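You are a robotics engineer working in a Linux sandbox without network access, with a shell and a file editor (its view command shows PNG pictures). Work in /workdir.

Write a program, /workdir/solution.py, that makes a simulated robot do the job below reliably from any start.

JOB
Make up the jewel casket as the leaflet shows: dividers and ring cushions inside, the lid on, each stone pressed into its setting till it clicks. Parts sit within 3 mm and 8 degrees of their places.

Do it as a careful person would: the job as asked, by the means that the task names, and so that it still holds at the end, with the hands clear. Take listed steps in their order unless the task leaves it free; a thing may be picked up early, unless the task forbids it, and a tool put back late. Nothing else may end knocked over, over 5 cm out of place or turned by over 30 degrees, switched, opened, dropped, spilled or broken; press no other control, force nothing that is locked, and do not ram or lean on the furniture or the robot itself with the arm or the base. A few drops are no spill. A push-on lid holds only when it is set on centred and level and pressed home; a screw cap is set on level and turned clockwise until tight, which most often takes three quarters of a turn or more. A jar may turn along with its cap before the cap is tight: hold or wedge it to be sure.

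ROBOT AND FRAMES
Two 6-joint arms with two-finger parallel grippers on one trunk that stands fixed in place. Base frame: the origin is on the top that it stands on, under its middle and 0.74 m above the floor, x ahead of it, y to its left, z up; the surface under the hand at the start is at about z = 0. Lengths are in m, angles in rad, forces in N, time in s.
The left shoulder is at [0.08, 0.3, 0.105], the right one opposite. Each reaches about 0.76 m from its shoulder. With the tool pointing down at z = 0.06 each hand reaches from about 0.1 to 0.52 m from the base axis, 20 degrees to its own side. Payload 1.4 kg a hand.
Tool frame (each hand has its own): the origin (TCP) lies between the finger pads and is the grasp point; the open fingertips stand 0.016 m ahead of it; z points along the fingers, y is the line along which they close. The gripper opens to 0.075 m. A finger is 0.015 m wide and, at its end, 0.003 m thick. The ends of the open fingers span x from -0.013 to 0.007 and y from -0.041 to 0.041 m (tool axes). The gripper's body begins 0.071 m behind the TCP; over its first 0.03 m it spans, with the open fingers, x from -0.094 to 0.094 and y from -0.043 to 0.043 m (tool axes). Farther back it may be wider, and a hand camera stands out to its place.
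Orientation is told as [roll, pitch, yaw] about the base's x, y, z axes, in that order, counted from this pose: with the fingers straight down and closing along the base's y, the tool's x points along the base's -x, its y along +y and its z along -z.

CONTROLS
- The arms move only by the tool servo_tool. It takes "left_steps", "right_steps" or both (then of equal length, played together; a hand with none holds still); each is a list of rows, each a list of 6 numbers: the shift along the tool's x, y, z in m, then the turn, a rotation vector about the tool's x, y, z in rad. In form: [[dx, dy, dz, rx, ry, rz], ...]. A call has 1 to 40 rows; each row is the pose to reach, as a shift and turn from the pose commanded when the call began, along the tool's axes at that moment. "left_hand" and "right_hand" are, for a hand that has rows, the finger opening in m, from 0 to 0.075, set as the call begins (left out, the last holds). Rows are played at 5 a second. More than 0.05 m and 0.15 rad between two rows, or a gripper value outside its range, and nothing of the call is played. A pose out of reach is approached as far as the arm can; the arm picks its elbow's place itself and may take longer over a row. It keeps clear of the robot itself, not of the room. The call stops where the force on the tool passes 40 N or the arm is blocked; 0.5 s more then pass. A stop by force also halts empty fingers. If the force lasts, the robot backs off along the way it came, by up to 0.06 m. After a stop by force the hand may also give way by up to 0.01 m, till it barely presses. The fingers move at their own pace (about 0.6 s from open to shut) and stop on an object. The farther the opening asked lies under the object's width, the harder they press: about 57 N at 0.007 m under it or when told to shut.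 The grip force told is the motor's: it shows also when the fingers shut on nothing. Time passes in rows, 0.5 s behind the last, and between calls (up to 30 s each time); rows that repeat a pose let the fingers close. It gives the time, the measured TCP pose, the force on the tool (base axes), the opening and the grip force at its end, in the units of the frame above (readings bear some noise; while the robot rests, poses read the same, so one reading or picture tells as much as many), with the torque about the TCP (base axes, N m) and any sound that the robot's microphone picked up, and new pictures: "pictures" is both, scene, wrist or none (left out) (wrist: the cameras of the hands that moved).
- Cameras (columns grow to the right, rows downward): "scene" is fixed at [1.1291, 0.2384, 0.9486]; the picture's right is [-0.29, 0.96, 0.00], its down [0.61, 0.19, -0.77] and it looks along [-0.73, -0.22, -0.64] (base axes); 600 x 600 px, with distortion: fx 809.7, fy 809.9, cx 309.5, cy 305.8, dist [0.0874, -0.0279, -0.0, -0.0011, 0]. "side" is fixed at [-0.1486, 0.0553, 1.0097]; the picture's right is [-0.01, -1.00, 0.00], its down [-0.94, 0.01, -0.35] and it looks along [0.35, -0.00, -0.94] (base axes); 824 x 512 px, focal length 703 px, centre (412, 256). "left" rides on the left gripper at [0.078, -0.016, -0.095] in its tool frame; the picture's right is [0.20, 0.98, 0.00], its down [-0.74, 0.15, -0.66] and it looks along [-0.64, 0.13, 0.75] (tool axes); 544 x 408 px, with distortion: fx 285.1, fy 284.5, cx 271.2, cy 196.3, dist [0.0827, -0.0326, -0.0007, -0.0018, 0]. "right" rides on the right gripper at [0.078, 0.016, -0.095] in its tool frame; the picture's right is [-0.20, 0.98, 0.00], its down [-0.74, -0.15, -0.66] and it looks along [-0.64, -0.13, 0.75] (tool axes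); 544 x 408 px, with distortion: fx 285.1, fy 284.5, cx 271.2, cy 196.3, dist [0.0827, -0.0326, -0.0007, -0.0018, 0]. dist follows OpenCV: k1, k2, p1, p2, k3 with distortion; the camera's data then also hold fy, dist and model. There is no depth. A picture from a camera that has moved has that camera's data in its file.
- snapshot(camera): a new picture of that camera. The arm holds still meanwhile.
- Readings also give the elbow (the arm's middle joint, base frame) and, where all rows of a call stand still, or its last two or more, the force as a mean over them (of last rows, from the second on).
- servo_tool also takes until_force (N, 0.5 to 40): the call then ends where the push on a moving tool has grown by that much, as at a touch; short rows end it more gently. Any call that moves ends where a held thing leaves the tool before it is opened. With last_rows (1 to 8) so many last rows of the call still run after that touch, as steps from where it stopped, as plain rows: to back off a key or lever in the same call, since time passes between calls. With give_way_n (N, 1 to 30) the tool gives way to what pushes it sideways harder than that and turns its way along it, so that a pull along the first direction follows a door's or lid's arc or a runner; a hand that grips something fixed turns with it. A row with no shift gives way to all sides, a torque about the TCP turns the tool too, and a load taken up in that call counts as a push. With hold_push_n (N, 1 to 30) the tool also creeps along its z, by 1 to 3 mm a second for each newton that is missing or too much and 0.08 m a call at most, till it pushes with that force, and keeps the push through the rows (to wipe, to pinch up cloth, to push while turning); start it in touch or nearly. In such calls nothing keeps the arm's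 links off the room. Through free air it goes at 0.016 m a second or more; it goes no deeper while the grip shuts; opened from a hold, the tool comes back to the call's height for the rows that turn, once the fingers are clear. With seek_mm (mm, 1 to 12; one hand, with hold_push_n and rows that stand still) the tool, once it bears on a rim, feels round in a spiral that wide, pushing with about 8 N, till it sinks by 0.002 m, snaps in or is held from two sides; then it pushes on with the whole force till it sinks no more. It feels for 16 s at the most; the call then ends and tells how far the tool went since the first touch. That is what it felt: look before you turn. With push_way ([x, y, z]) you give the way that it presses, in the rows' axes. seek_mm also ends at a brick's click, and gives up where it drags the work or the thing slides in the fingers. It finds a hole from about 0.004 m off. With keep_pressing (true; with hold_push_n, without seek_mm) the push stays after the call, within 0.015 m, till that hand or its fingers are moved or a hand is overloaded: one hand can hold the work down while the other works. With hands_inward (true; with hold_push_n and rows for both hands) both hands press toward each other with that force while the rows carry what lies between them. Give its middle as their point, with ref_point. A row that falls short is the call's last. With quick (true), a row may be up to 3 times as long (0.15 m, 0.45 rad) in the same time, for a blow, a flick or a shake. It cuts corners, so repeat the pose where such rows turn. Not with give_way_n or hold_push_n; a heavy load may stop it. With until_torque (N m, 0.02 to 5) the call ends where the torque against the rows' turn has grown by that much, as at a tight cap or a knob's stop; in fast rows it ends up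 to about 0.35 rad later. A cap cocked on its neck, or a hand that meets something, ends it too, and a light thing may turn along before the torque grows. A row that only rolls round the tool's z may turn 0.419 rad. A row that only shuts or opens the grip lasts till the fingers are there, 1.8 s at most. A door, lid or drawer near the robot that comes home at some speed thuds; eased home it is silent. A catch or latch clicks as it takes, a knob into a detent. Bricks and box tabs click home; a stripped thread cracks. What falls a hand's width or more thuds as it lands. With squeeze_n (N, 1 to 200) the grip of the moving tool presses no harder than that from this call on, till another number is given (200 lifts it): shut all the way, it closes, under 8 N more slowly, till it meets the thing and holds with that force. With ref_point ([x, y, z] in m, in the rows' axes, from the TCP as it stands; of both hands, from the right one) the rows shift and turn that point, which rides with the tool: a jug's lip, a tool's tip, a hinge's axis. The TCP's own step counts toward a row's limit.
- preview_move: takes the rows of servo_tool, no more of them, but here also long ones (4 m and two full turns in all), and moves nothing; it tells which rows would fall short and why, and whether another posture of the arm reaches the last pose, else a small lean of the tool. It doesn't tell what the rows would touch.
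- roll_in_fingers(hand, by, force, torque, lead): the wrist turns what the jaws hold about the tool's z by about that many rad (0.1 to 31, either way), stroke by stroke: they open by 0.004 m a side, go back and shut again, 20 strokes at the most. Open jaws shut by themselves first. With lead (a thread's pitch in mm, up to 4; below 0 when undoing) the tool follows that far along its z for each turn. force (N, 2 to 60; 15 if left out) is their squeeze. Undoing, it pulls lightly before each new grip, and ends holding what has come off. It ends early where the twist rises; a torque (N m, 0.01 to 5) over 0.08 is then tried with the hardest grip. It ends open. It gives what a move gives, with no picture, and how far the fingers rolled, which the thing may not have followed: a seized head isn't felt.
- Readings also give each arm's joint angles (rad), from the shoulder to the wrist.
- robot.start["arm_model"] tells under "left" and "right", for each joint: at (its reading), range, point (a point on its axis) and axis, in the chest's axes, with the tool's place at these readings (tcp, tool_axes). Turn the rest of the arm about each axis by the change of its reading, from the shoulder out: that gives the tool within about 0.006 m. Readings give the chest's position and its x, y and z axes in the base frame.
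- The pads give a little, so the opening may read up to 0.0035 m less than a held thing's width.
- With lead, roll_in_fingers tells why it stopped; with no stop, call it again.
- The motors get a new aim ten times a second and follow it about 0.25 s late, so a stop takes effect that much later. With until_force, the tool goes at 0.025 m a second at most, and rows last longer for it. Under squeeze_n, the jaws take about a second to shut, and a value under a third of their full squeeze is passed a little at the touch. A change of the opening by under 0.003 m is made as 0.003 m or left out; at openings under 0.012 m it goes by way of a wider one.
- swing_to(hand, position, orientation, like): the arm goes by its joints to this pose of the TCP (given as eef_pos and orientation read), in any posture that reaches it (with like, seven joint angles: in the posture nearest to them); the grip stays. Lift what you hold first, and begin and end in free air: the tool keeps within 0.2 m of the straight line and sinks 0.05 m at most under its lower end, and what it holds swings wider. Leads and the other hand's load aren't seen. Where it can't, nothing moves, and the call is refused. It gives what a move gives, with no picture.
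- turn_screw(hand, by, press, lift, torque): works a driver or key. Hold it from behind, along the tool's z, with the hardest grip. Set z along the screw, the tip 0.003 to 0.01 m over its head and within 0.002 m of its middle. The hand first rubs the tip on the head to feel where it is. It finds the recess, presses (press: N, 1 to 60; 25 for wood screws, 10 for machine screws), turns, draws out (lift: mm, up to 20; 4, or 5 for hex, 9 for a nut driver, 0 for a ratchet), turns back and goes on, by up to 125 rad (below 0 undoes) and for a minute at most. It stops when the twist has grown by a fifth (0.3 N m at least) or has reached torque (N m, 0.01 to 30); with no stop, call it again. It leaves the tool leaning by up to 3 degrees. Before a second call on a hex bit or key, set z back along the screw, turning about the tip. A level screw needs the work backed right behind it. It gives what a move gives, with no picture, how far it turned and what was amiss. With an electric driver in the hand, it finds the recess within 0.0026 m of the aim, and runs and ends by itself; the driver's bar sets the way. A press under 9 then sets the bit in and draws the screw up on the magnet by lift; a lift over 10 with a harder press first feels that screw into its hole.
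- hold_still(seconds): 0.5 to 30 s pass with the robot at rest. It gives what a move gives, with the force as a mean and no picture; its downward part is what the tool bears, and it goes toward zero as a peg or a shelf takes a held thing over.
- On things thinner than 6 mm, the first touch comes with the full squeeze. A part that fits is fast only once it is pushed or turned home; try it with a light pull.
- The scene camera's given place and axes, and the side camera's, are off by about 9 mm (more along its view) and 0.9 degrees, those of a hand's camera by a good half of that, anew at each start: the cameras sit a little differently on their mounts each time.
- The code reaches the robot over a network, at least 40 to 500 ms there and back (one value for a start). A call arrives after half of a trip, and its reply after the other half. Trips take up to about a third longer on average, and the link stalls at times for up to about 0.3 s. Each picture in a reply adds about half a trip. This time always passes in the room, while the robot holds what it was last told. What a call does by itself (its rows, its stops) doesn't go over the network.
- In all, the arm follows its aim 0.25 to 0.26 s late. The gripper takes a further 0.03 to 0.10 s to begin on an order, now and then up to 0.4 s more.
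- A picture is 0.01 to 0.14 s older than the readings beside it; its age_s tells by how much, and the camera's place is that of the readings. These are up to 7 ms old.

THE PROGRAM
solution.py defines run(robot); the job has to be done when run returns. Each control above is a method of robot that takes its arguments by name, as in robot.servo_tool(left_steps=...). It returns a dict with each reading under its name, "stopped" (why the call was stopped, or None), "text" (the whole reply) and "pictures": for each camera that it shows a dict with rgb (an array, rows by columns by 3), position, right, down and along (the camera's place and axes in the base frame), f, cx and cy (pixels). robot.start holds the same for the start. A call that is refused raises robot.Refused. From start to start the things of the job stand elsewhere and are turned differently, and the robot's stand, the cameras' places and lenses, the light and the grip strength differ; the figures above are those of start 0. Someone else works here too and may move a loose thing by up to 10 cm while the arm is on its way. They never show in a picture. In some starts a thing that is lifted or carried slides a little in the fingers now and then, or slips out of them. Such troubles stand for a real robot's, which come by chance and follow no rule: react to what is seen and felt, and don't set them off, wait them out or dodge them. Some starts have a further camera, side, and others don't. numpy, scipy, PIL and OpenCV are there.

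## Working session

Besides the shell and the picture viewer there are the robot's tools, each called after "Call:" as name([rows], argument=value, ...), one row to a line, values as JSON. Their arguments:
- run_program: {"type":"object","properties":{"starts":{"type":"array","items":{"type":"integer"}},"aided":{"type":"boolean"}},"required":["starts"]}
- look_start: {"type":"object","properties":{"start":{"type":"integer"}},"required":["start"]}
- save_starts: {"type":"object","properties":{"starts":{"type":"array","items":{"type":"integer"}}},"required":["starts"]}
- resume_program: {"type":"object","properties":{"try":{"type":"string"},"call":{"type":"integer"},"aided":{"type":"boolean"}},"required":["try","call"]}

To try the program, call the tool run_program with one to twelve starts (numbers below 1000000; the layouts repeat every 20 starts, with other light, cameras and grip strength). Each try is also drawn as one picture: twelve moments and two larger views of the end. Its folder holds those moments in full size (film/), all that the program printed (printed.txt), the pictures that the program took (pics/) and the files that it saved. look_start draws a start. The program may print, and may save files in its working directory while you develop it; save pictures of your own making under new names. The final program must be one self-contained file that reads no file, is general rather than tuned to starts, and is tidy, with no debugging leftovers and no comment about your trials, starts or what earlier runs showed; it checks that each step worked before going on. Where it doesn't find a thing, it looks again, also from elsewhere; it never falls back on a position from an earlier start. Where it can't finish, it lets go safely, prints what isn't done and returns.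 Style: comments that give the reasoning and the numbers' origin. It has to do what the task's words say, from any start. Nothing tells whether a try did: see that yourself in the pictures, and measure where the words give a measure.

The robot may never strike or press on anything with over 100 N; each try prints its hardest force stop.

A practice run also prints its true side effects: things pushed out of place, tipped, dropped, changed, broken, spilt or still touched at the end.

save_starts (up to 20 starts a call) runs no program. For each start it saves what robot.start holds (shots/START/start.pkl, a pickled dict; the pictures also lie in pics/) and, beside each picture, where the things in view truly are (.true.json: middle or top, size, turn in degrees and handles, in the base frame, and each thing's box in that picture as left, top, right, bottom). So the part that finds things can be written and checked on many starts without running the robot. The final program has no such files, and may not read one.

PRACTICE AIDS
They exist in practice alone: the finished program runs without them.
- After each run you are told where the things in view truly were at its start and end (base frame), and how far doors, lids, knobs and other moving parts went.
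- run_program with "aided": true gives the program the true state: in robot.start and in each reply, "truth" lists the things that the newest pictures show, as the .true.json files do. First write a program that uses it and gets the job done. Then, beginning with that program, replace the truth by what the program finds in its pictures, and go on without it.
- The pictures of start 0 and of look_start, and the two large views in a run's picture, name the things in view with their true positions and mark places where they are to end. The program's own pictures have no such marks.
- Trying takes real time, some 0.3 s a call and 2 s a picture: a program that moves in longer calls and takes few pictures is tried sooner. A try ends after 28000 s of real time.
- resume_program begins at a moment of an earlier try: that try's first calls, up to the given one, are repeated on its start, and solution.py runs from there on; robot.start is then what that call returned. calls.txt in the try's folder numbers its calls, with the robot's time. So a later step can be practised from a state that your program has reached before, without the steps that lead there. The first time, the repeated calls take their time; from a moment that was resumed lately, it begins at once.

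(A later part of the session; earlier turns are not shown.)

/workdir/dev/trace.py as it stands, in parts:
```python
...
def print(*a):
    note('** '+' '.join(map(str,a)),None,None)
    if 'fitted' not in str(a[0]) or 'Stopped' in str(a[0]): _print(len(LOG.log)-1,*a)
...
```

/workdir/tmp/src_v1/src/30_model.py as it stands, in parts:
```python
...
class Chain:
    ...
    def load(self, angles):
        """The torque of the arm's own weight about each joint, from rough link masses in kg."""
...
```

```bash
cd /workdir; ls runs/035_start212/pics/*.png | xargs -n1 basename | sort -n | tail -45 | tr '\n' ' '; echo; sed -n 840,945p runs/035_start212/calls.txt | cut -c1-110 | awk '{printf "%s | ", $0} END {print ""}'
```

```text
849_right.png 864_right.png 870_right.png 876_right.png 891_right.png 894_right.png 910_right.png 915_right.png 921_right.png 935_right.png 938_right.png 956_right.png 965_left.png 969_left.png 977_right.png 983_right.png 987_right.png 993_right.png 996_right.png 999_right.png 1002_right.png 1007_right.png 1013_right.png 1018_left.png 1025_right.png 1028_right.png 1033_left.png 1041_right.png 1044_right.png 1049_left.png 1056_right.png 1059_right.png 1064_left.png 1071_right.png 1075_right.png 1080_left.png 1088_right.png 1091_right.png 1096_left.png 1103_right.png 1106_right.png 1112_left.png 1119_right.png 1122_right.png 1127_left.png 
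840 1288.3 s servo_tool | 841 1289.5 s servo_tool | 842 1291.1 s servo_tool | 843 1292.3 s servo_tool | 844 1293.7 s hold_still | 845 1295.4 s servo_tool | 846 1296.8 s hold_still | 847 1297.1 s snapshot | 848 1303.1 s servo_tool | 849 1307.6 s servo_tool | 850 1309.2 s servo_tool | 851 1310.6 s hold_still | 852 1310.9 s snapshot | 853 1316.6 s servo_tool | 854 1318.9 s servo_tool | 855 1320.5 s servo_tool | 856 1321.9 s hold_still | 857 1322.2 s snapshot | 858 1327.7 s servo_tool | 859 1328.7 s servo_tool | 860 1329.8 s servo_tool | 861 1330.8 s servo_tool | 862 1331.8 s servo_tool | 863 1332.9 s servo_tool | 864 1334.2 s servo_tool | 865 1335.5 s hold_still | 866 1337.2 s servo_tool | 867 1338.9 s servo_tool | 868 1342.6 s servo_tool | 869 1343.6 s servo_tool | 870 1345.0 s hold_still | 871 1345.3 s snapshot | 872 1346.8 s servo_tool | 873 1348.2 s hold_still | 874 1348.5 s snapshot | 875 1350.0 s servo_tool | 876 1351.0 s servo_tool | 877 1352.0 s servo_tool | 878 1353.0 s servo_tool | 879 1354.1 s servo_tool | 880 1355.1 s servo_tool | 881 1356.1 s servo_tool | 882 1357.2 s servo_tool | 883 1358.4 s servo_tool | 884 1359.7 s servo_tool | 885 1360.9 s servo_tool | 886 1362.1 s servo_tool | 887 1363.9 s servo_tool | 888 1365.2 s servo_tool | 889 1366.6 s hold_still | 890 1368.3 s servo_tool | 891 1369.6 s hold_still | 892 1370.0 s snapshot | 893 1371.3 s servo_tool | 894 1372.4 s servo_tool | 895 1380.2 s servo_tool | 896 1385.1 s servo_tool | 897 1386.2 s servo_tool | 898 1387.3 s servo_tool | 899 1388.7 s hold_still | 900 1389.0 s snapshot | 901 1392.3 s servo_tool | 902 1393.5 s servo_tool | 903 1394.8 s hold_still | 904 1395.1 s snapshot | 905 1398.3 s servo_tool | 906 1403.3 s servo_tool | 907 1404.3 s servo_tool | 908 1409.3 s servo_tool | 909 1411.0 s servo_tool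 | 910 1412.2 s servo_tool | 911 1413.5 s hold_still | 912 1413.9 s snapshot | 913 1415.2 s servo_tool | 914 1416.3 s servo_tool | 915 1417.3 s servo_tool | 916 1422.2 s servo_tool | 917 1423.5 s hold_still | 918 1423.8 s snapshot | 919 1430.6 s servo_tool | 920 1431.8 s servo_tool | 921 1433.2 s hold_still | 922 1433.5 s snapshot | 923 1434.9 s servo_tool | 924 1436.0 s servo_tool | 925 1437.0 s servo_tool | 926 1441.1 s servo_tool | 927 1442.4 s hold_still | 928 1442.8 s snapshot | 929 1447.1 s servo_tool | 930 1448.4 s hold_still | 931 1448.7 s snapshot | 932 1452.4 s servo_tool | 933 1453.7 s hold_still | 934 1454.0 s snapshot | 935 1458.1 s servo_tool | 936 1459.4 s hold_still | 937 1459.7 s snapshot | 938 1468.0 s servo_tool | 939 1469.0 s servo_tool | 940 1470.4 s hold_still | 941 1470.8 s snapshot | 942 1472.2 s servo_tool | 943 1473.2 s servo_tool | 944 1474.2 s servo_tool | 945 1478.0 s servo_tool | 
```

```bash
cd /workdir; cat src/40_arm.py
```

```text
# ---------------------------------------------------------------- moving an arm

WIDE_OPEN = 0.075
TRAVEL_HEIGHT = 0.115  # the fingertips then pass 2 cm over a stone on the knob of the closed lid
FREE_RADIUS = 0.165  # from the arm's first axis; nearer, a rolling hand may meet the shoulder
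LIMIT_MARGIN = 0.025  # rad kept from a joint's end, so that small corrections remain possible
STIFFNESS = np.array([80, 80, 80, 10, 10, 10.0])  # N m per rad, from each joint's give under load
STEP = 2.5 * MM  # a little more than the joints' friction swallows
MOST_LAG = np.r_[3 * MM, 3 * MM, 2.5 * MM, np.full(3, 1.2 * DEG)]  # about 1.5 N and 0.2 N m
RUBBING_LAG = MOST_LAG * (3, 3, 1, 1, 1, 1)


class Trouble(Exception):
    """A step did not work out; the text says what was seen or felt."""


def between(start, end, share):
    """The pose at this share of the straight way from one pose to another."""
    return start @ from_twist(np.multiply.outer(share, to_twist(inverse(start) @ end)))


class Arm:
    """One arm with its hand and camera. Its poses are the true ones, in the bench frame."""

    def __init__(self, robot, side):
        self.robot, self.side = robot, side
        self.chain = Chain(robot.start['arm_model'][side], np.array(robot.start['chest position']))
        self.calibration = Calibration(self.chain)
        self.reply = robot.start
        self.angles = self._read_angles()
        self.aim = self.angles  # where the arm would be if nothing held it back
        self.thrust = np.zeros(6)  # the part of the aim that is meant as a push
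        self.heard = ''
        self.fell_short = False
        self.load = None  # the part in the fingers
        self.load_gap = 0.0  # the opening at which they closed on it
        picture = robot.start['pictures'][side]
        axes = np.column_stack([picture[key] for key in ('right', 'down', 'along')])
        camera = pose(picture['position'], Rotation.from_matrix(axes).as_rotvec())
        self.mount = inverse(self.chain.forward(self.angles)[0]) @ camera
        self.stated_lens = self.mount[:3, 3]
        self.mount_doubt = spread(np.array([6, 5, 9]) * MM, 0.35 * DEG)
        self.mount_views = []
        self.gain = np.ones(3)
        self.placed = False  # whether it knows where the bench is
        view = View(picture, self.gain)
        self._calibrate_mount(view)
        # The fingers serve as a grey card until the mat is found.
        view.camera = self.mount
        fingers = view.without([solid.corners for solid in finger_solids(self.gap)[:4]], 0).blocked
        self.gain = FINGER_COLOUR / np.median(view.rgb[cv2.erode(fingers, np.ones((5, 5))) > 0], axis=0)

    def _read_angles(self):
        """The joint angles behind the read pose, which has more digits than they have."""
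        roll, pitch, yaw = self.reply[self.side + '_orientation']
        rough = np.array(self.reply[self.side + '_joint angles'])[JOINTS]
        read = tool_pose(self.reply[self.side + '_eef_pos'], yaw, pitch, roll)
        exact, found = self.chain.solve(read, rough)
        return exact if found else rough

    @property
    def tool(self):
        return self.calibration.tool(self.angles)

    @property
    def gap(self):
        return self.reply[self.side + '_finger_gap']

    @property
    def clicked(self):
        """Whether a stone has snapped into its setting, and has not popped out again since."""
        return self.heard.rfind('snap') > self.heard.rfind('pop')

    @property
    def foot(self):
        """Where the arm's first axis stands."""
        return apply(self.calibration.ends()[0], self.chain.points[0]) * (1, 1, 0)

    def hand(self, gap=WIDE_OPEN):
        return np.vstack([hand_points(gap), HAND_CAMERA + self.mount[:3, 3]])

    # ------------------------------------------------------------ postures

    def reach(self, tools, gap=WIDE_OPEN):
        """Readings for some poses, the least that a joint can still turn there, and the room
        between the hand and either arm."""
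        angles, margins = self.calibration.angles_for(tools)
        room = self.chain.apart(angles)
        near = (margins > 0) & (length((tools[:, :3, 3] - self.foot)[:, :2]) < 0.24)
        own = self.chain.room(angles[near], hand_points(gap), self.stated_lens)
        room[near] = np.minimum(room[near], own)
        return angles, margins, room

    def room_at(self, tool, gap):
        """How much nearer to its own base than a pose the robot would let the hand go, up to
        4 mm. Where the estimate leaves a doubt, the robot is asked. Its preview takes the present
        sag and opening of the hand, so it only tells from near by and with about that gap."""
        outs = np.array([60, 50, 40, 30, 20, 12, 8, 4, 0, -4]) * MM
        if (length(tool[:3, 3] - self.tool[:3, 3]) > 0.12 or abs(self.gap - gap) > 0.013
                or self.reach(tool[None], gap)[2][0] > 0.016):
            return -outs[-1]
        outward = unit((tool[:3, 3] - self.foot) * (1, 1, 0))
        approach = pose(np.outer(outs, outward) + np.outer(np.maximum(1.7 * outs - 0.03, 0), UP)) @ tool
        stations = [self.posture(self._station(place)) for place in (self.tool, tool)]
        places = self.chain.forward(np.vstack([self.angles, np.linspace(*stations, 4),
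                                               self.calibration.angles_for(approach)[0]]))[0]
        rows = to_twist(inverse(places[0]) @ places[1:])
        text = self.robot.preview_move(**{self.side + '_steps': rows.tolist()})['text']
        short = re.search(r'\(row (\d+):.*?short by ([\d.]+) m', text)
        note('      preview', None, None, az=round((yaw_of(tool @ pose(turn=(0, np.pi, 0))) / DEG) % 360), rp=np.round(Rotation.from_matrix(tool[:3, :3] @ TOOL_DOWN).as_euler('xyz', degrees=True)), short=short and short.groups())  #D
        if short is None:
            return -outs[-1]
        return (self.gap - gap) / 2 - outs[max(int(short[1]) - 5, 0)] - float(short[2])

    def posture(self, target, margin=LIMIT_MARGIN):
        """Readings for a pose, or for the nearest with the same TCP. The wrist's pitch ends at
        88 degrees, so high or far away the fingers have to point outward."""
        axis = unit(np.cross(target[:3, 3] - self.foot, UP))
        leans = np.arange(0, 70, 2)[:, None] * DEG
        leaning = pose(target[:3, 3], axis * leans) @ pose(-target[:3, 3]) @ target
        angles, margins = self.calibration.angles_for(leaning)
        low, high = self.calibration.limits()
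        angles[:, 5] = np.clip(angles[:, 5], low[5] + 0.03, high[5] - 0.03)
        usable = (margins != -1) & (self.calibration.margin(angles) > margin)
        if not usable.any():
            raise Trouble(f'the {self.side} arm cannot reach that far')
        return angles[usable.argmax()]

    def aim_at(self, point, distance, roll=0.0):
        """Readings that point the fingers at a point from this far, as upright as possible, or
        None. The camera's clearest view is of what lies that way."""
        outward = point - self.foot
        leans = np.arange(0, 55, 5)[:, None] * DEG
        tools = (pose(point, unit(np.cross(outward, UP)) * leans)
                 @ tool_pose(UP * distance, np.arctan2(outward[1], outward[0]) + roll))
        angles, margins, room = self.reach(tools)
        usable = (margins > LIMIT_MARGIN) & (room > 0) & (tools[:, 2, 3] > TRAVEL_HEIGHT - 5 * MM)
        return angles[usable.argmax()] if usable.any() else None

    def _joint_steps(self, start, end, stride):
        """Even steps between two postures, short enough for servo_tool's 0.05 m and 0.15 rad."""
        probes = self.chain.forward(np.linspace(start, end, 9))[0]
        moves = to_twist(inverse(probes[:-1]) @ probes[1:])
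        count = 8 * max(length(moves[:, :3]).max() / stride, length(moves[:, 3:]).max() / 0.13)
        return list(np.linspace(start, end, int(count) + 2)[1:])

    def _route(self, stations):
        """Readings that lead by the joints through some postures without sagging on the way."""
        path = [self.angles]
        for station in stations:
            for step in self._joint_steps(path[-1], station, 0.1):
                place = self.calibration.tool(step)
                sagging = TRAVEL_HEIGHT - 5 * MM - place[2, 3]
                lifted = self.posture(raised(place, sagging)) if sagging > 0 else step
                path += self._joint_steps(path[-1], lifted, 0.035)
        return path[1:]

    # ------------------------------------------------------------ calls to the robot

    def _take_in(self, reply):
        self.reply, before = reply, self.angles
        self.angles = self._read_angles()
        self.calibration.travel(self.angles - before)
        self.heard += str(reply.get('heard') or '')
        self.fell_short = any('out of reach' in key for key in reply)
        if reply['stopped'] or self.fell_short:  # the command then ends where the arm does
            self.aim, self.thrust = self.angles, np.zeros(6)
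        if self.load is not None and (self.gap < self.load_gap / 2
                                      or 'left the tool' in str(reply['stopped'])):
            part = self.unload()
            part.place = level(part.place, MAT_TOP)  # the search for it begins straight below
            raise Trouble('it slipped out of the fingers')
        if reply['stopped']:
            raise Trouble(f'the {self.side} arm was {reply["stopped"]}')

    def unload(self):
        """Notes that the fingers no longer hold their part, and gives it."""
        part, self.load = self.load, None
        part.place, part.hold, part.seen_from = self.tool @ part.hold, None, np.inf
        return part

    def rest(self):
        self._take_in(self.robot.hold_still(seconds=0.5))

    def send(self, rows, gap=None, **options):
        """One call of servo_tool."""
        options[self.side + '_steps'] = np.asarray(rows, float).tolist()
        if gap is not None:
            options[self.side + '_hand'] = float(np.clip(gap, 0, WIDE_OPEN))
        self._take_in(self.robot.servo_tool(**options))

    def set_gap(self, gap, **options):
        """Moves the fingers and waits for them at rest, since the arm trembles during rows."""
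        self.send(np.zeros((1, 6)), gap, **options)
        for _ in range(5):
            before = self.gap
            self.rest()
            note('      gap', None, None, want=round(gap * 1e3, 1), before=round(before * 1e3, 1), now=round(self.gap * 1e3, 1))  #D
            if abs(self.gap - before) < 0.3 * MM:
                break

    def _follow(self, path, **options):
        """Plays a list of joint readings. Rows count from the last command."""
        for first in range(0, len(path), 20):
            steps = np.array(path[first:first + 20])
            origin = inverse(self.chain.forward(self.aim)[0])
            self.aim = steps[-1]
            self.send(to_twist(origin @ self.chain.forward(steps)[0]), **options)
            if self.fell_short:
                note('  short', None, None, text=self.reply['text'].split('arm can: ')[-1][:130])  #D
                break

    def _fly(self, path, **options):
        """In free air the rows are counted from the read pose, which cancels the sag so far."""
        self.aim, self.thrust = self.angles + self.thrust, np.zeros(6)
        self._follow(path, **options)

    # ------------------------------------------------------------ through free air

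    def move(self, target, stride=0.015, **options):
        """Goes straight to a pose, with the fingers leaning where the reach requires it."""
        start, path = self.tool, [self.angles]
        count = int(length(target[:3, 3] - start[:3, 3]) / stride) + 1
        for place in between(start, target, np.arange(1, count) / count):
            with contextlib.suppress(Trouble):  # the joints' own way bridges such a stretch
                path += self._joint_steps(path[-1], self.posture(place, 0.003), 1.3 * stride)
        path += self._joint_steps(path[-1], self.posture(target, 0.003), 1.3 * stride)
        self._fly(path[1:], **options)

    def _station(self, place):
        """The nearest pose at which the hand can swing and roll freely."""
        outward = (place[:3, 3] - self.foot) * (1, 1, 0)
        return pose(unit(outward) * max(FREE_RADIUS - length(outward), 0)
                    + UP * max(TRAVEL_HEIGHT - place[2, 3], 0)) @ place

    def rise(self):
        station = self._station(self.tool)
        shift = station[:3, 3] - self.tool[:3, 3]
        if length(shift[:2]) > 4 * MM and self.tool[2, 3] < 0.045:  # still among the parts
            self.move(raised(self.tool, 20 * MM))
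        if length(shift) > 4 * MM:
            self.move(station, stride=0.02)
            if self.fell_short:  # the shoulder overhangs the hand
                self.move(pose(shift * (0.4, 0.4, 0)) @ self.tool)
                self.move(station, stride=0.02)

    def swing(self, angles, obstacles, **options):
        """Goes to a posture above all that lies on the bench. The joints' own way is an arc; if
        that comes near something tall, the hand goes by a point nearer to the shoulder."""
        self.rise()
        hand = self.hand()
        halfway = self.calibration.tool((self.angles + angles) / 2)
        inward = unit((self.foot - halfway[:3, 3]) * (1, 1, 0))
        routes = []
        for detour in (0, 0.04, 0.08, -0.05):
            via = self._station(pose(inward * detour + UP * 0.02) @ halfway)
            with contextlib.suppress(Trouble):
                path = self._route([self.posture(via), angles] if detour else [angles])
                room = clearance(self.calibration.tool(np.array(path)), hand, obstacles)
                routes.append((room.min(), path))
                if room.min() > min(0.015, room[0], room[-1]) - MM:
                    break
        if not routes:
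            raise Trouble(f'the {self.side} arm finds no way there')
        self._fly(max(routes, key=lambda route: route[0])[1], **options)

    def travel(self, target, obstacles, **options):
        """Goes to a pose from above."""
        self.swing(self.posture(self._station(target)), obstacles, **options)
        self.move(target, stride=0.02)

    # ------------------------------------------------------------ in and near touch

    def creep(self, target, force=0.0, most_lag=MOST_LAG):
        """A small, exact move that is safe in touch, with a downward push in N.

        Friction leaves the arm short of its aim, so that lag is added to the next aim; but only
        up to a limit, lest the push on whatever blocks the way add up. The push itself comes
        from aiming each joint as far ahead as its stiffness needs for its share of the force.
        """
        slope = self.chain.jacobian(self.angles)[1]
        lag = np.clip(slope @ (self.aim - self.thrust - self.angles), -most_lag, most_lag)
        angles, margin = self.calibration.angles_for(target, self.angles)
        if margin < -0.03:
            raise Trouble(f'the {self.side} arm cannot reach that far')
        self.thrust = -force * slope[2] / STIFFNESS
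        aim = angles + np.linalg.solve(slope, lag) + self.thrust
        self._follow(self._joint_steps(self.aim, aim, 0.012))

    def ease(self):
        """Takes every push back; else the hand would spring as soon as the fingers open."""
        path = self._joint_steps(self.aim, self.angles, 0.012)
        self.thrust = np.zeros(6)
        self._follow(path)

    def lower(self, target, feel=(), push=1.0):
        """Goes down to a pose in small steps. As no joint reverses on the way, the tool keeps
        within 0.3 mm of the line. Where it comes to bear on something, it adds the push (N), and
        then rubs toward each shift in feel until it sinks again. Gives the height that is left."""
        shifts, aside, stalls = iter(feel), np.zeros(3), 0
        left = lowest = self.tool[2, 3] - target[2, 3]
        for _ in range(150):
            if left < 0.5 * MM or (stalls >= 2 and left < 1.2 * MM):
                break
            if stalls > 1 and stalls % 3 == 1:
                aside = next(shifts, None)
                if aside is None:
                    break
            step = np.clip(0.6 * left, MM, STEP)  # a joint that sticks jumps by two steps later
            self.creep(pose(aside + UP * max(left - step, 0)) @ target, push * (stalls >= 2),
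                       RUBBING_LAG if stalls >= 4 else MOST_LAG)
            left = self.tool[2, 3] - target[2, 3]
            note('      lower', self, target, sunk=round((lowest - left) * 1e3, 1), aside=aside * 1e3)  #D
            stalls = 0 if lowest - left > step / 4 else stalls + 1
            lowest = min(lowest, left)
            if stalls == 0 and aside.any():
                aside = (self.tool[:3, 3] - target[:3, 3]) * (1, 1, 0)
        return left

    # ------------------------------------------------------------ the camera

    def _view(self, picture, tool, gap):
        view = View(picture, self.gain)
        view.camera = tool @ self.mount
        hand = [solid.corners for solid in finger_solids(gap)] + [HAND_FACE]
        return view.without([apply(tool, corners) for corners in hand], 3)

    def picture(self):
        """A view from the hand's camera, posed as the calibration expects."""
        self.rest()
        picture = self.robot.snapshot(camera=self.side)['pictures'][self.side]
        self._calibrate_mount(View(picture, self.gain))
        return self._view(picture, self.tool, self.gap)

    def blank_view(self):
        """The geometry of a view with open fingers, in the tool frame, for planning."""
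        return self._view(self.robot.start['pictures'][self.side], np.eye(4), WIDE_OPEN)

    def _calibrate_mount(self, view):
        """The camera sits up to 2 cm off its stated place; the empty fingers show where. That is
        too far for one search, so the first fit starts from all round. A few more views, at
        other openings, then fix the place to about 0.1 mm."""
        opening = round(self.gap, 2)
        if self.load is not None or self.gap < 0.015 or self.mount_views.count(opening) >= 2:
            return
        view.camera = self.mount

        def fit_from(guess, reaches):
            return Fit([view], finger_solids(self.gap), guess, self.mount_doubt, reaches,
                       hidden_on_fingers)

        guess = np.eye(4)
        if not self.mount_views:
            shifts = np.array(list(itertools.product((-8, 0, 8), (-6, 0, 6), (-13, 0, 13)))) * MM
            guess = max((fit_from(pose(shift), (20, 10, 4)) for shift in shifts),
                        key=lambda fit: fit.quality).place
        fit = fit_from(guess, (5, 3, 2, 2))
        note('    mount', None, None, side=self.side, share=round(fit.share, 2), at=(inverse(fit.place) @ self.mount)[:3, 3] * 1e3)  #D
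        if fit.share > 0.65:
            self.mount, self.mount_doubt = inverse(fit.place) @ self.mount, fit.covariance
            self.mount_views.append(opening)

    def balance_colours(self, view):
        """Scales the colour channels so that the mat always looks the same, whatever the light."""
        colours, valid, points = view.plan(MAT_TOP, (0, 0), MAT_HALF - 0.01, 4 * MM)
        valid &= (np.abs(points[..., :2]) > (0.065, 0.09)).any(-1) & is_mat(colours)
        if valid.sum() > 100:
            change = MAT_COLOUR / np.median(colours[valid], axis=0)
            self.gain = self.gain * change
            view.rgb *= change.astype(np.float32)
```

```bash
cd /workdir; python3 - <<'E'
import cv2, numpy as np
names="910_right 915_right 921_right 935_right 938_right 956_right 977_right 983_right 987_right 993_right 996_right 999_right 1002_right 1007_right 1013_right 1025_right".split()
ims=[]
for n in names:
    im=cv2.imread(f'runs/035_start212/pics/{n}.png'); im=cv2.resize(im,None,fx=0.8,fy=0.8,interpolation=cv2.INTER_AREA)
    cv2.putText(im,n,(5,18),0,0.6,(0,255,255),2); ims.append(im)
cv2.imwrite('tmp/m.png',np.vstack([np.hstack(ims[i:i+4]) for i in range(0,16,4)]))
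E
```

```text
(no output)
```

View /workdir/tmp/m.png

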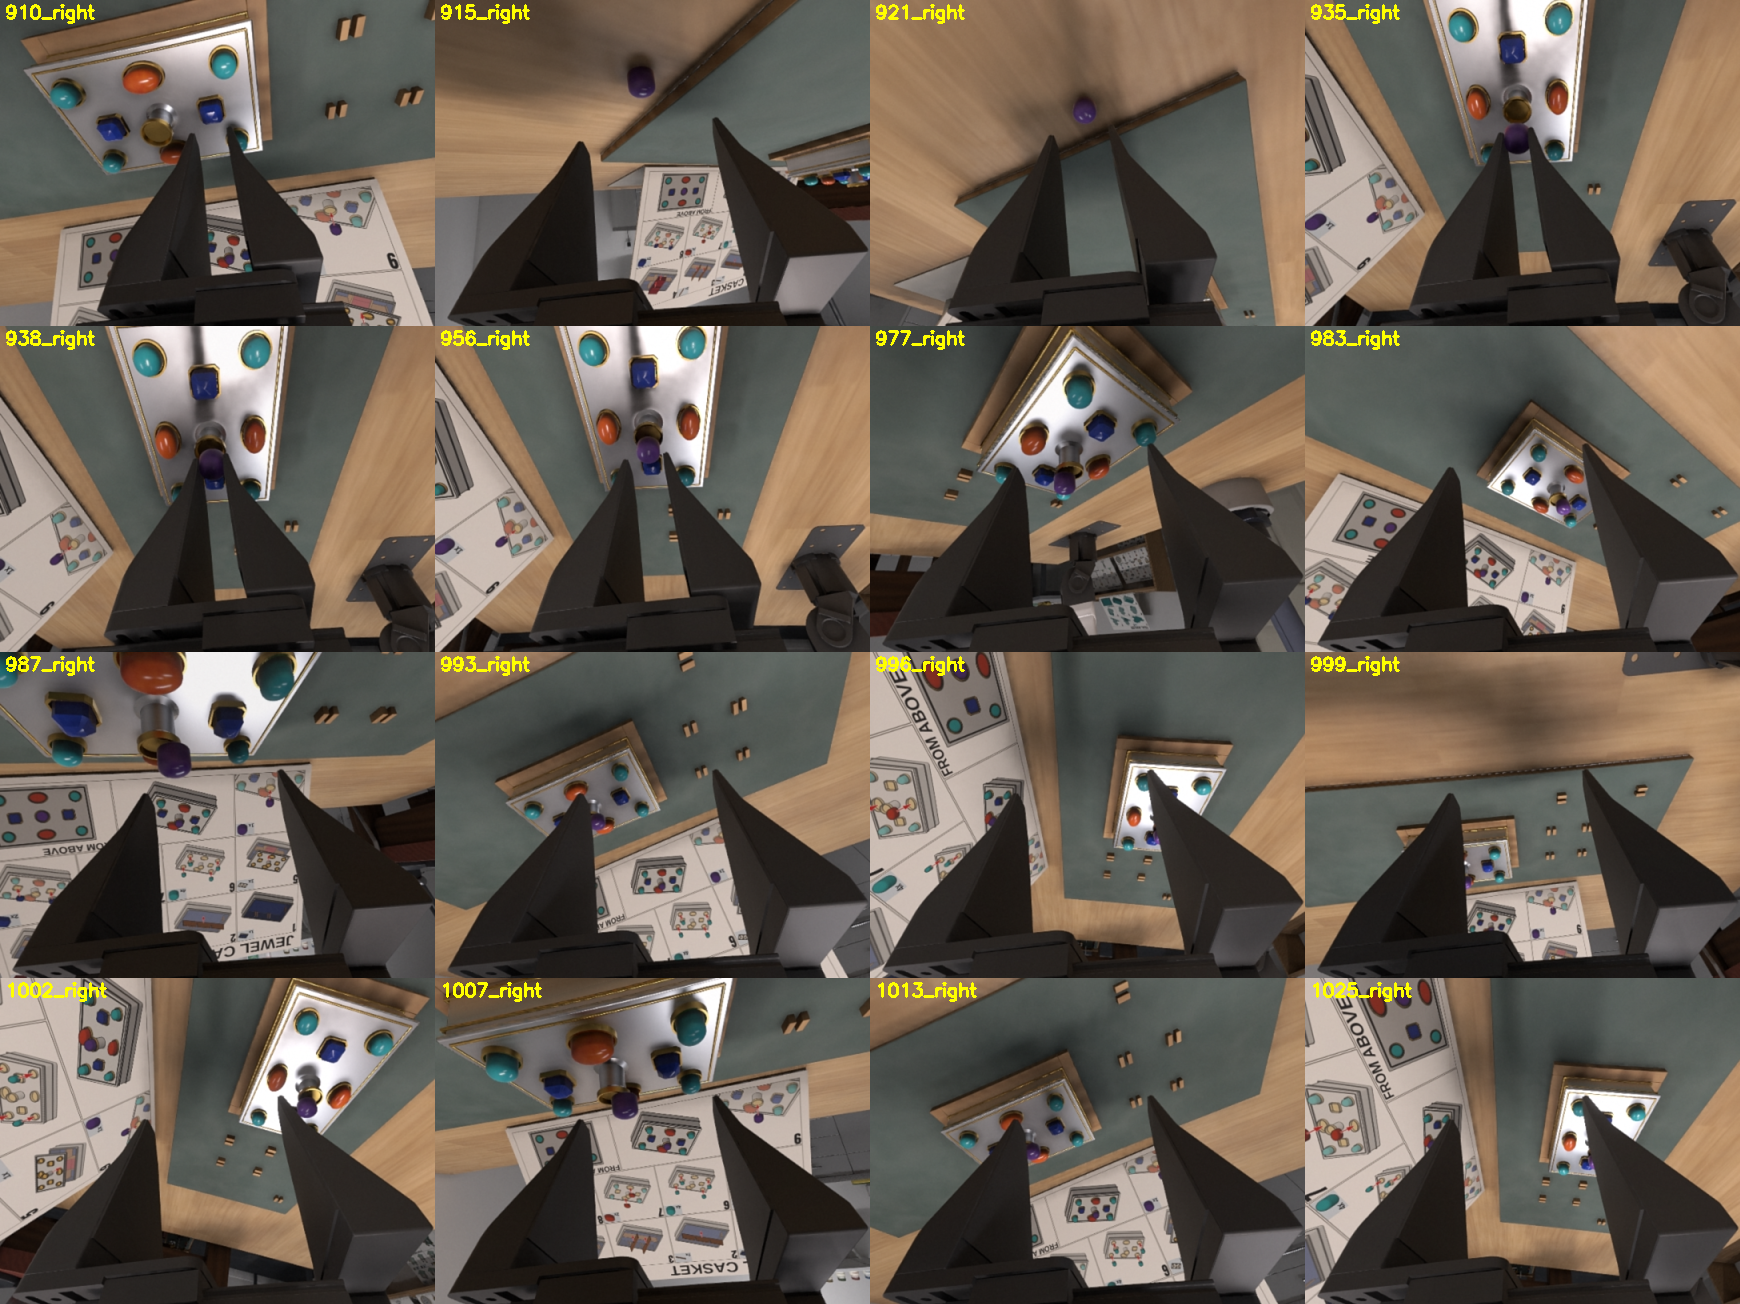

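```bash
cd /workdir; python3 - <<'E'
import cv2, numpy as np
rows=[]
for run,names in (('035_start212',"921_right 935_right 938_right 956_right 891_right 894_right".split()),):
    ims=[]
    for n in names:
        im=cv2.imread(f'runs/{run}/pics/{n}.png')[100:230,200:340]; im=cv2.resize(im,None,fx=4,fy=4,interpolation=cv2.INTER_CUBIC)
        cv2.putText(im,n,(5,18),0,0.6,(0,255,255),2); ims.append(im)
    rows+= [np.hstack(ims[:3]),np.hstack(ims[3:])]
cv2.imwrite('tmp/m.png',np.vstack(rows))
E
cat dev/slid.py; cat dev/replay.py; cat dev/build.sh; cat dev/slips.py
```

```text
import sys,glob,re,numpy as np,collections
np.set_printoptions(suppress=True,linewidth=200,precision=1,floatmode='fixed')
D=collections.defaultdict(list)
for pat in sys.argv[1:]:
  for f in sorted(glob.glob(f'/workdir/runs/{pat}*/trace.txt')):
    for l in open(f):
        if l[5:].startswith('take'): kind=l.split('kind=')[1].split(' at')[0]
        if l[5:].startswith('  hold'):
            g=lambda k:np.array([float(x) for x in re.search(k+r'\[(.*?)\]',l).group(1).split()])
            if 'slid=None' in l: D[kind+' None'].append(f.split('/')[3][1:]+':'+l.split()[0]); continue
            e=g('est')-g('true') if 'true[' in l else np.full(3,np.nan)
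            D[kind].append((f.split('/')[3][1:3]+'/'+f.split('/')[3][9:]+':'+l.split()[0],g('slid='),e))
for k,v in D.items():
    if 'None' in k: print(k,len(v),v[:6]); continue
    S=np.array([x[1] for x in v]); print(k,len(v),'med',np.median(S,0),'p90',np.percentile(np.abs(S),90,axis=0))
    out=[x for x in v if np.abs(x[1][:3]).max()>2.5 or np.linalg.norm(x[2][:2])>2.5]
    for x in out[:int(__import__('os').environ.get('N',5))]: print('     ',x[0],x[1],'est-true',x[2])
"""replay(run, hook, until): runs that try's own solution.py against its logged replies. hook(job_module, job, i) after each call."""
import sys,pickle,types,io,os,cv2,numpy as np
class Stop(BaseException): pass
def replay(run,hook,until=10**9,source=None):
    L,V,O=pickle.load(open(f'/workdir/runs/{run}/log.pkl','rb'))
    m=types.ModuleType('sol'); exec(compile(open(source or f'/workdir/runs/{run}/solution.py').read(),'sol','exec'),m.__dict__)
    def dec(o):
        o=dict(o); o['pictures']={h:dict(p,rgb=cv2.imdecode(p['rgb'],1)) if 'rgb' in p else p for h,p in (o.get('pictures') or {}).items()}; return o
    class R:
        class Refused(Exception): pass
        start=dec(L[0][2]); i=0
        def __getattr__(s,n):
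            def f(**k):
                if J: hook(m,J[0],R.i)
                R.i+=1
                if R.i>=len(L) or R.i>until: raise Stop
                assert L[R.i][0]==n,(R.i,n,L[R.i][0])
                return dec(L[R.i][2])
            return f
    J=[]; m.note=lambda *a,**k:None; m.print=lambda *a:None; m.Bench.look=m._look
    try:
        job=m.Job(R()); J.append(job); job.make_up()
    except Stop: pass
    return m,J[0],L
#!/bin/bash
# usage: build.sh [dev tail file]; none -> final
cd /workdir
if [ -z "$1" ]; then cat src/[0-9]*.py | grep -v '  #D$' > solution.py; else cat src/[0-9]*.py dev/trace.py dev/$1.py > solution.py; fi
python3 -m py_compile solution.py && wc -l solution.py
import sys,glob,re; sys.path.insert(0,'/workdir/dev')
from lg import *
for pat in sys.argv[1:]:
  for f in sorted(glob.glob(f'/workdir/runs/{pat}*/trace.txt')):
    T=open(f).read().splitlines()
    if not any('slipped' in l for l in T): continue
    L,V,O=load_log(f.split('/')[3]); n=0
    for l in T:
        if l[5:].startswith('  closed'): c=int(l.split()[0]); n+=1; side=l.split()[2]
        if 'slipped' in l:
            i=int(l.split()[0]); s={'l':'left','r':'right'}[side]; p=lambda j:np.round((np.array(L[j][2][s+'_eef_pos'])-O)*1e3).astype(int)
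            print(f.split('/')[3],l[5:28],'grasp#',n,'t',L[i][2]['time_s'],'since closed %.1f'%(L[i][2]['time_s']-L[c][2]['time_s']),'calls',i-c,'from',p(c),'at',p(i),L[i][2].get('heard'),L[i][0])
```

View /workdir/tmp/m.png

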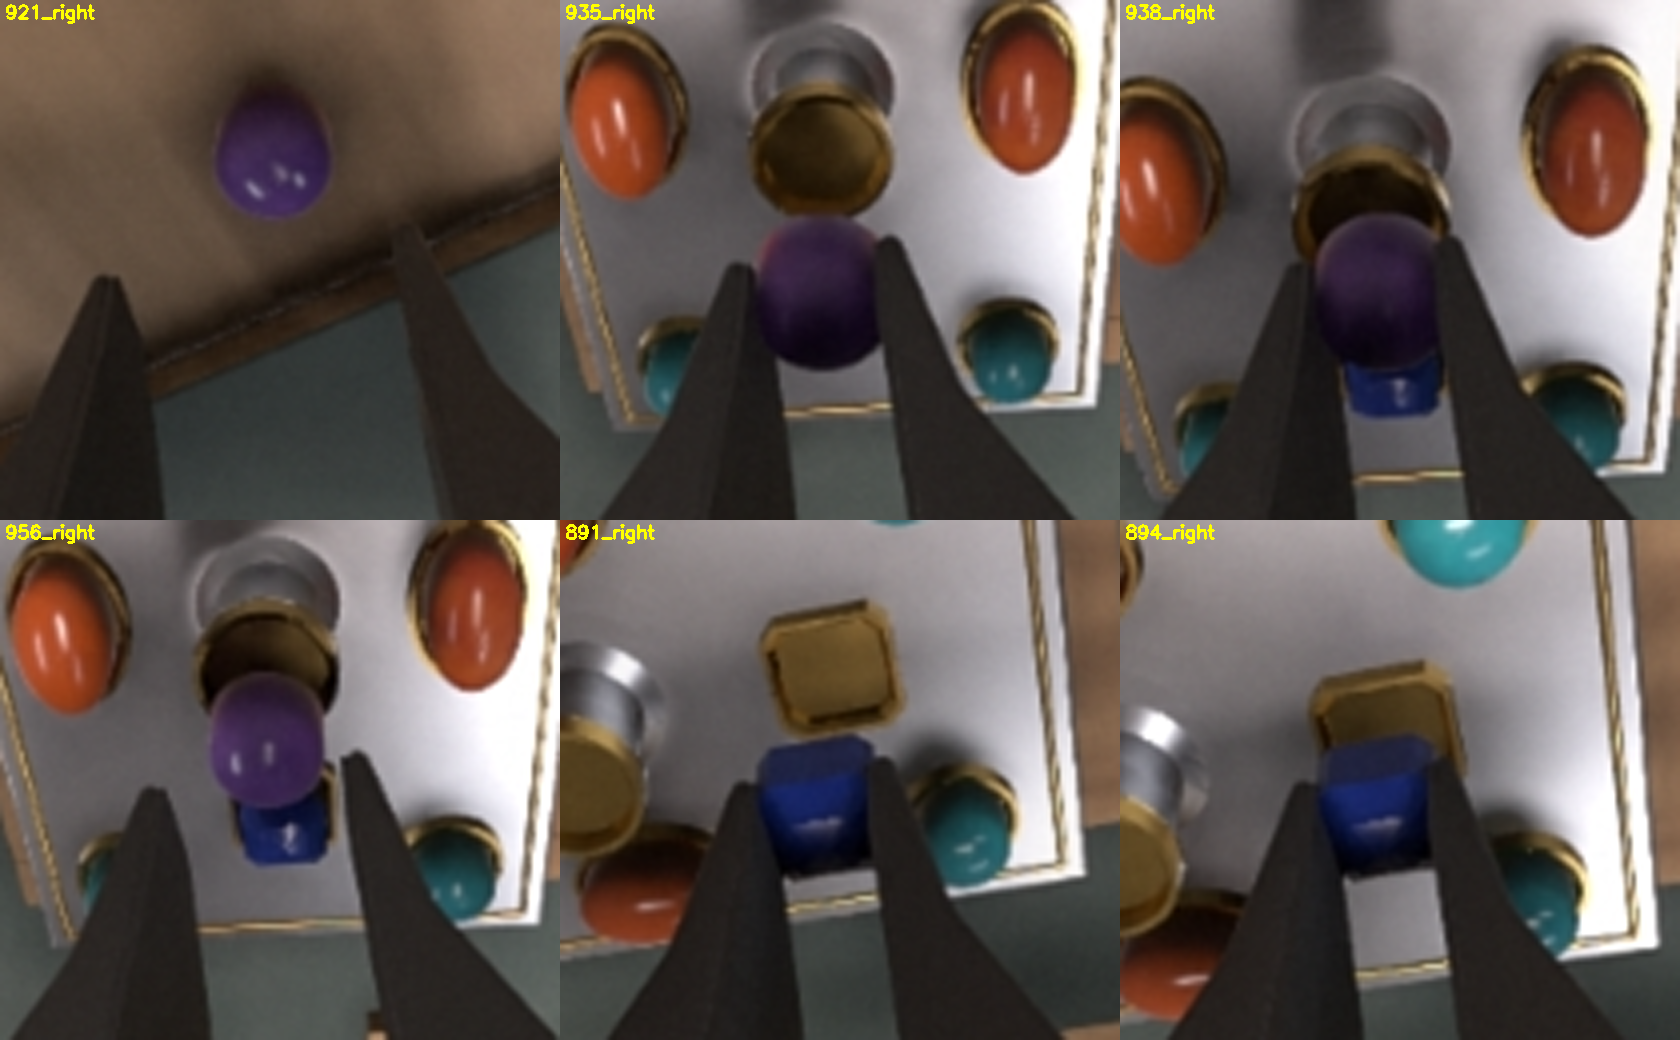

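```bash
cd /workdir; bash dev/build.sh full; cat dev/full.py; cat dev/tr.sh
```

```text
2589 solution.py
experiment=_run
#!/bin/bash
# tr.sh RUN [from to] [level]: level 0 = steps only, 1 = + looks, 2 = everything
f=/workdir/runs/$1/trace.txt; a=${2:-0}; b=${3:-99999}; l=${4:-0}
awk -v a=$a -v b=$b -v l=$l '{n=$1+0; if(n<a||n>b) next; s=substr($0,6); match(s,/^ */); d=RLENGTH; if(l==0&&d>=4) next; if(l==1&&(d>=6||s~/track|casket lid/)) next; print}' $f | sed 's/  */ /g; s/\[ /[/g; s/ aside=\[0.0 0.0 0.0\]//; s/stopped=None //' | cut -c1-190
```

Call:
run_program(starts=[212], aided=true)

```text
start 212: the program ran to its end; ended at 1380 s after 921 calls; force stops 0; side effects: none; picture: runs/036_start212/film.png
truly, at the start (base frame, m): long divider middle [0.23, 0.202, 0.023], turned -90.0 degrees; short divider middle [0.325, 0.137, 0.023], turned 0.0 degrees; short divider middle [0.325, 0.192, 0.023], turned 0.0 degrees; ring cushion middle [0.411, 0.336, 0.016], turned 56.0 degrees; ring cushion middle [0.302, 0.284, 0.022], turned -46.0 degrees; casket lid middle [0.377, -0.173, 0.027], turned -90.0 degrees; round turquoise stone middle [0.144, -0.224, 0.007], turned -4.0 degrees; round turquoise stone middle [0.158, -0.141, 0.007], turned -16.0 degrees; round turquoise stone middle [0.379, -0.285, 0.019], turned -91.0 degrees; round turquoise stone middle [0.309, -0.096, 0.019], turned 104.0 degrees; oval carnelian stone middle [0.16, -0.003, 0.007], turned -66.0 degrees; oval carnelian stone middle [0.39, -0.318, 0.012], turned 93.0 degrees; square lapis stone middle [0.217, -0.336, 0.007], turned -176.0 degrees; square lapis stone middle [0.308, -0.189, 0.019], turned 41.0 degrees; round amethyst stone middle [0.285, -0.334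, 0.007], turned 90.0 degrees; casket body middle [0.315, 0.002, 0.029], turned -90.0 degrees
truly, at the end (base frame, m): long divider middle [0.314, 0.002, 0.027], turned -90.0 degrees; short divider middle [0.314, 0.024, 0.027], turned 0.0 degrees; short divider middle [0.314, -0.02, 0.027], turned 0.0 degrees; ring cushion middle [0.334, 0.003, 0.026], turned 90.0 degrees; ring cushion middle [0.294, 0.003, 0.026], turned -90.0 degrees; casket lid middle [0.314, 0.002, 0.055], turned -90.0 degrees; round turquoise stone middle [0.343, -0.048, 0.056], turned 103.0 degrees; round turquoise stone middle [0.285, 0.052, 0.056], turned 16.0 degrees; round turquoise stone middle [0.285, -0.048, 0.056], turned 98.0 degrees; round turquoise stone middle [0.343, 0.052, 0.056], turned 162.0 degrees; oval carnelian stone middle [0.284, 0.002, 0.056], turned -88.0 degrees; oval carnelian stone middle [0.344, 0.002, 0.056], turned -92.0 degrees; square lapis stone middle [0.314, 0.038, 0.056], turned -90.0 degrees; square lapis stone middle [0.314, -0.034, 0.056], turned 90.0 degrees; round amethyst stone middle [0.314, 0.002, 0.074], turned 11.0 degrees; casket body middle [0.314, 0.002, 0.029], turned -90.0 degrees
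calls 922 pics 111 cpu 150
```

```bash
cd /workdir; python3 - <<'E'
import json, numpy as np
np.set_printoptions(suppress=True,precision=1)
from scipy.spatial.transform import Rotation
def T(n):
    d=json.load(open(f'runs/035_start212/pics/{n}.json'))
    R=np.column_stack([d[k] for k in ('right','down','along')])
    return np.array(d['position']),R
Rm=np.column_stack([[-0.20,0.98,0],[-0.74,-0.15,-0.66],[-0.64,-0.13,0.75]]); Rm=Rotation.from_matrix(Rm).as_matrix()
for n in "891_right 894_right 910_right 921_right 935_right 938_right 956_right".split():
    p,R=T(n); Rt=R@Rm.T; tcp=p-Rt@np.array([0.078,0.016,-0.095])
    print(n,tcp*1e3,'x',Rt[:,0]*100,'z',Rt[:,2]*100)
E
bash dev/tr.sh 036_start212 870 930 2 | grep -v "gap want" | cut -c1-170
```

```text
891_right [311.5  41.9 104. ] x [-99.8   5.3  -3.1] z [  3.2   1.  -99.9]
894_right [311.5  43.3  87. ] x [-99.8   4.6  -3.3] z [  3.3   0.2 -99.9]
910_right [312.8  43.7 102.2] x [-99.8   4.9  -4.2] z [  4.2   0.9 -99.9]
921_right [ 284.7 -337.4   55. ] x [-34.4 -93.9   1.5] z [  3.   -2.6 -99.9]
935_right [309.6   3.8 122.6] x [  8.  -99.7   0. ] z [  4.1   0.3 -99.9]
938_right [309.9   4.  104.6] x [  7.9 -99.7   0.1] z [   3.3    0.2 -100. ]
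956_right [311.6   3.5 120.6] x [  8.6 -99.6  -1.6] z [  4.    2.  -99.9]
 872 track r d[0.3 -0.1 0.2] r[0.0 -0.1 -0.2] at[1 37 99] n=148 share=0.97
 872 casket lid=True n=194 share=0.87 at=[-0.6 0.1 40.2 -0.1 -0.0 90.0]
 872 done est[-0.6 36.1 56.2] y90 t0 true[0 36 56] y-90 t0 miss=0.5
 872 ** lapis: fitted
 872 take kind=amethyst at=[-29.9 -335.5 7.0]
 872 pick r d[30.6 372.5 48.5] r[0.1 -0.1 52.3] at[1 37 99] est[-29.9 -335.5 7.0] y0 t0 true[-30 -336 7] y90 t0 score=3.85 lean=0 gap=32.0
 877 track r d[0.6 -0.8 -0.2] r[-0.0 -0.2 -0.0] at[-28 -336 48] n=132 share=0.97
 877 locate kind=amethyst planes=[36] cost=13 margin=12 tilt=0
 877 pick r d[1.5 -2.2 -2.3] r[33.7 -5.3 -3.5] at[-28 -336 48] est[-30.0 -334.1 7.2] y54 t0 true[-30 -336 7] y90 t0 score=3.89 lean=0 gap=32.0
 882 track r d[-0.2 0.0 0.1] r[-0.0 0.0 0.1] at[-30 -334 52] n=106 share=0.97
 882 locate kind=amethyst planes=[36, 36] cost=18 margin=33 tilt=0
 882 pick r d[0.1 0.9 1.6] r[0.2 -0.2 -3.2] at[-30 -334 52] est[-29.9 -335.0 7.1] y5 t0 true[-30 -336 7] y90 t0 score=3.95 lean=0 gap=32.0
 884 lower r d[-0.3 0.2 7.7] r[-0.3 0.1 -0.0] F[0.1 -0.3 -0.2] sunk=2.4
 885 lower r d[0.1 0.0 5.4] r[-0.2 -0.1 0.5] F[-0.2 0.3 0.1] sunk=2.3
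 886 lower r d[0.3 0.0 3.4] r[0.2 -0.2 0.4] F[-0.3 1.3 0.9] sunk=2.0
 887 lower r d[0.1 -0.5 1.1] r[0.1 0.1 0.0] F[0.1 -0.4 0.1] sunk=2.3
 888 lower r d[-0.1 -0.2 0.3] r[0.1 0.1 -0.1] F[-0.2 -0.8 -0.4] sunk=0.9
 890 closed r d[-0.0 -0.2 0.2] r[0.1 0.1 -0.1] at[-30 -335 21] gap=14.4 width=16.0
 892 track r d[0.1 -0.2 0.0] r[0.0 -0.0 -0.2] at[-30 -335 21] n=109 share=0.97
 892 in hand planes=21 cost=9
 892 hold est[-29.8 -335.2 7.1] y5 t0 true[-30 -336 7] y90 t0 slid=[0.0 -0.1 0.0 0.2 -1.0 0.0] gap=14.4
 893 put r d[-30.7 -335.1 -50.1] r[0.4 0.4 79.7] at[-32 -335 38] seat=0
 898 track r d[0.0 -0.4 -0.1] r[-0.1 0.0 -0.1] at[0 0 118] n=113 share=0.78
 898 casket lid=True n=157 share=0.84 at=[-0.5 0.1 40.2 -0.0 0.0 90.0]
 898 in hand planes=13 cost=15
 898 hold est[0.0 -0.5 104.5] y-75 t0 true[-1 -1 104] y10 t1 slid=[0.4 0.0 0.3 0.3 1.3 -0.0] gap=14.4
 901 track r d[0.1 -0.1 0.2] r[-0.0 -0.1 -0.0] at[-1 -1 100] n=108 share=0.78
 901 casket lid=True n=175 share=0.87 at=[-0.6 0.3 40.2 -0.1 -0.0 89.9]
 901 in hand planes=16 cost=18
 901 hold est[-1.2 -0.7 86.5] y-75 t1 true[-2 -1 86] y11 t1 slid=[0.7 0.0 0.9 -0.3 -1.4 -0.0] gap=14.4
 902 lower r d[-0.4 -0.2 8.7] r[0.1 -0.0 0.3] F[0.4 1.7 0.3] sunk=2.2
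 903 lower r d[0.0 0.2 7.8] r[0.2 -0.2 0.3] F[0.5 1.3 0.7] sunk=0.9
 904 lower r d[-0.2 0.2 5.3] r[0.1 -0.1 -0.1] F[0.9 1.2 0.0] sunk=2.4
 905 lower r d[-0.8 0.4 3.6] r[0.3 0.1 -0.1] F[0.3 0.4 1.2] sunk=1.7
 906 lower r d[-0.1 -0.2 2.1] r[-0.1 0.2 -0.0] F[-2.9 -2.5 -0.2] sunk=1.5
 907 lower r d[0.8 1.1 2.2] r[0.1 -0.1 -0.0] F[-0.9 0.6 0.6] sunk=-0.0
 908 lower r d[0.9 0.3 0.1] r[-0.0 -0.1 -0.0] F[2.0 1.2 1.3] sunk=2.0
 909 press r d[0.7 0.3 0.5] r[-0.0 -0.1 0.0] F[2.7 2.3 6.9] force=3 heard=
 910 press r d[0.6 0.0 -0.4] r[0.2 -0.4 -0.0] F[1.6 1.4 8.6] force=8 heard=
 911 press r d[0.8 -0.3 -1.1] r[-0.2 -0.2 -0.0] F[-0.7 -0.4 11.6] force=13 heard=
 912 !! heard=snap
 912 press r d[0.8 -0.0 -2.7] r[-0.2 -0.1 0.0] F[-0.9 0.5 16.6] force=18 heard=snap
 912 in r d[0.8 -0.0 -2.7] r[-0.2 -0.1 0.0] at[0 0 85]
 918 track r d[0.2 0.0 0.1] r[0.0 -0.1 -0.0] at[-1 0 116] n=93 share=0.64
 918 casket lid=True n=156 share=0.83 at=[-0.8 0.4 40.0 -0.0 -0.0 90.0]
 918 done est[-0.8 0.4 74.0] y90 t0 true[-1 0 74] y11 t0 miss=0.7
 918 ** amethyst: fitted
```

```bash
cd /workdir; python3 dev/slips.py 02 03 2>&1 | cut -c1-200; N=8 python3 dev/slid.py 028 029 03 | cut -c1-170; grep -c "no click" runs/03*/trace.txt | grep -v ':0' | tr '\n' ' '
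```

```text
022_start55 ** carnelian: it slippe grasp# 13 t 1103.0 since closed 11.1 calls 6 from [  47 -340   24] at [  13 -240   66] None servo_tool
022_start57 ** cushion: it slipped  grasp# 5 t 547.3 since closed 6.2 calls 4 from [-91 324  33] at [-90 324 116] None servo_tool
023_start42 ** turquoise: it slippe grasp# 11 t 951.0 since closed 5.5 calls 4 from [-162 -180   21] at [-164 -182   59] None servo_tool
023_start44 ** lapis: it slipped ou grasp# 17 t 1104.7 since closed 14.1 calls 10 from [  17 -268   31] at [ -28 -140   43] None servo_tool
023_start47 ** turquoise: it slippe grasp# 12 t 1033.7 since closed 7.3 calls 5 from [ -23 -214   35] at [   9 -106  119] thud servo_tool
turquoise 128 med [ 0.2 -0.1  0.1  0.1 -1.1  0.0] p90 [0.9 0.3 0.7 0.6 5.0 0.2]
long divider 27 med [ 0.1 -0.1 -0.2  0.0  0.0  0.0] p90 [0.3 0.1 0.6 0.1 0.4 0.0]
short divider 54 med [ 0.0  0.1 -0.5  0.0  0.1  0.0] p90 [1.0 0.2 1.1 0.2 0.8 0.0]
cushion 56 med [-0.3  0.0  1.2  0.9 -1.4 -0.3] p90 [3.7 0.4 3.0 6.4 9.2 7.2]
      34/125:291 [-2.2 -0.2  3.0 -4.7 -0.2 -1.0] est-true [-0.9 -0.8  0.1]
      34/25:317 [-2.5 -0.2  3.7 -4.2 -1.1 -0.2] est-true [ 0.1  0.2 -0.1]
      34/40:373 [-1.6 -0.1  3.2 -7.1  0.1 -0.5] est-true [-0.8 -1.0  0.2]
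      34/41:307 [-2.1  0.1  3.0 -2.4  0.5 -3.7] est-true [0.0 0.0 0.0]
      34/41:313 [ 4.8 -0.1 -1.3 -2.0 -3.1  5.5] est-true [-0.9 -0.1 -0.2]
      34/41:364 [-2.5 -0.1  3.6 -0.8 -2.2 -3.0] est-true [-0.5 -0.7  0.3]
      34/41:373 [  3.5  -0.6   0.6   6.4 -16.8   7.4] est-true [-1.2  0.0  0.1]
      34/43:345 [-1.7 -0.1  2.8 -3.5 -1.5 -2.1] est-true [-0.5  0.1  0.3]
lid 27 med [ 0.0  0.0  0.0  0.0 -0.1  0.0] p90 [0.4 0.2 0.4 0.4 0.4 0.1]
carnelian 61 med [-0.4 -0.2  0.2  0.5  2.2  0.1] p90 [1.2 0.3 0.9 1.1 6.0 0.7]
lapis 56 med [-0.2  0.0  0.6  0.3  1.4  0.1] p90 [0.6 0.2 1.0 0.6 3.3 0.3]
      34/125:900 [-3.9  0.3  1.7 -0.8 -2.6  0.0] est-true [-0.2  0.6  0.2]
amethyst 33 med [ 0.5 -0.1  0.0  0.1 -0.4  0.0] p90 [1.2 0.2 0.9 0.6 2.6 0.2]
runs/034_start25/trace.txt:1 runs/034_start40/trace.txt:1 runs/034_start46/trace.txt:1 runs/034_start50/trace.txt:1 runs/034_start54/trace.txt:1 
```

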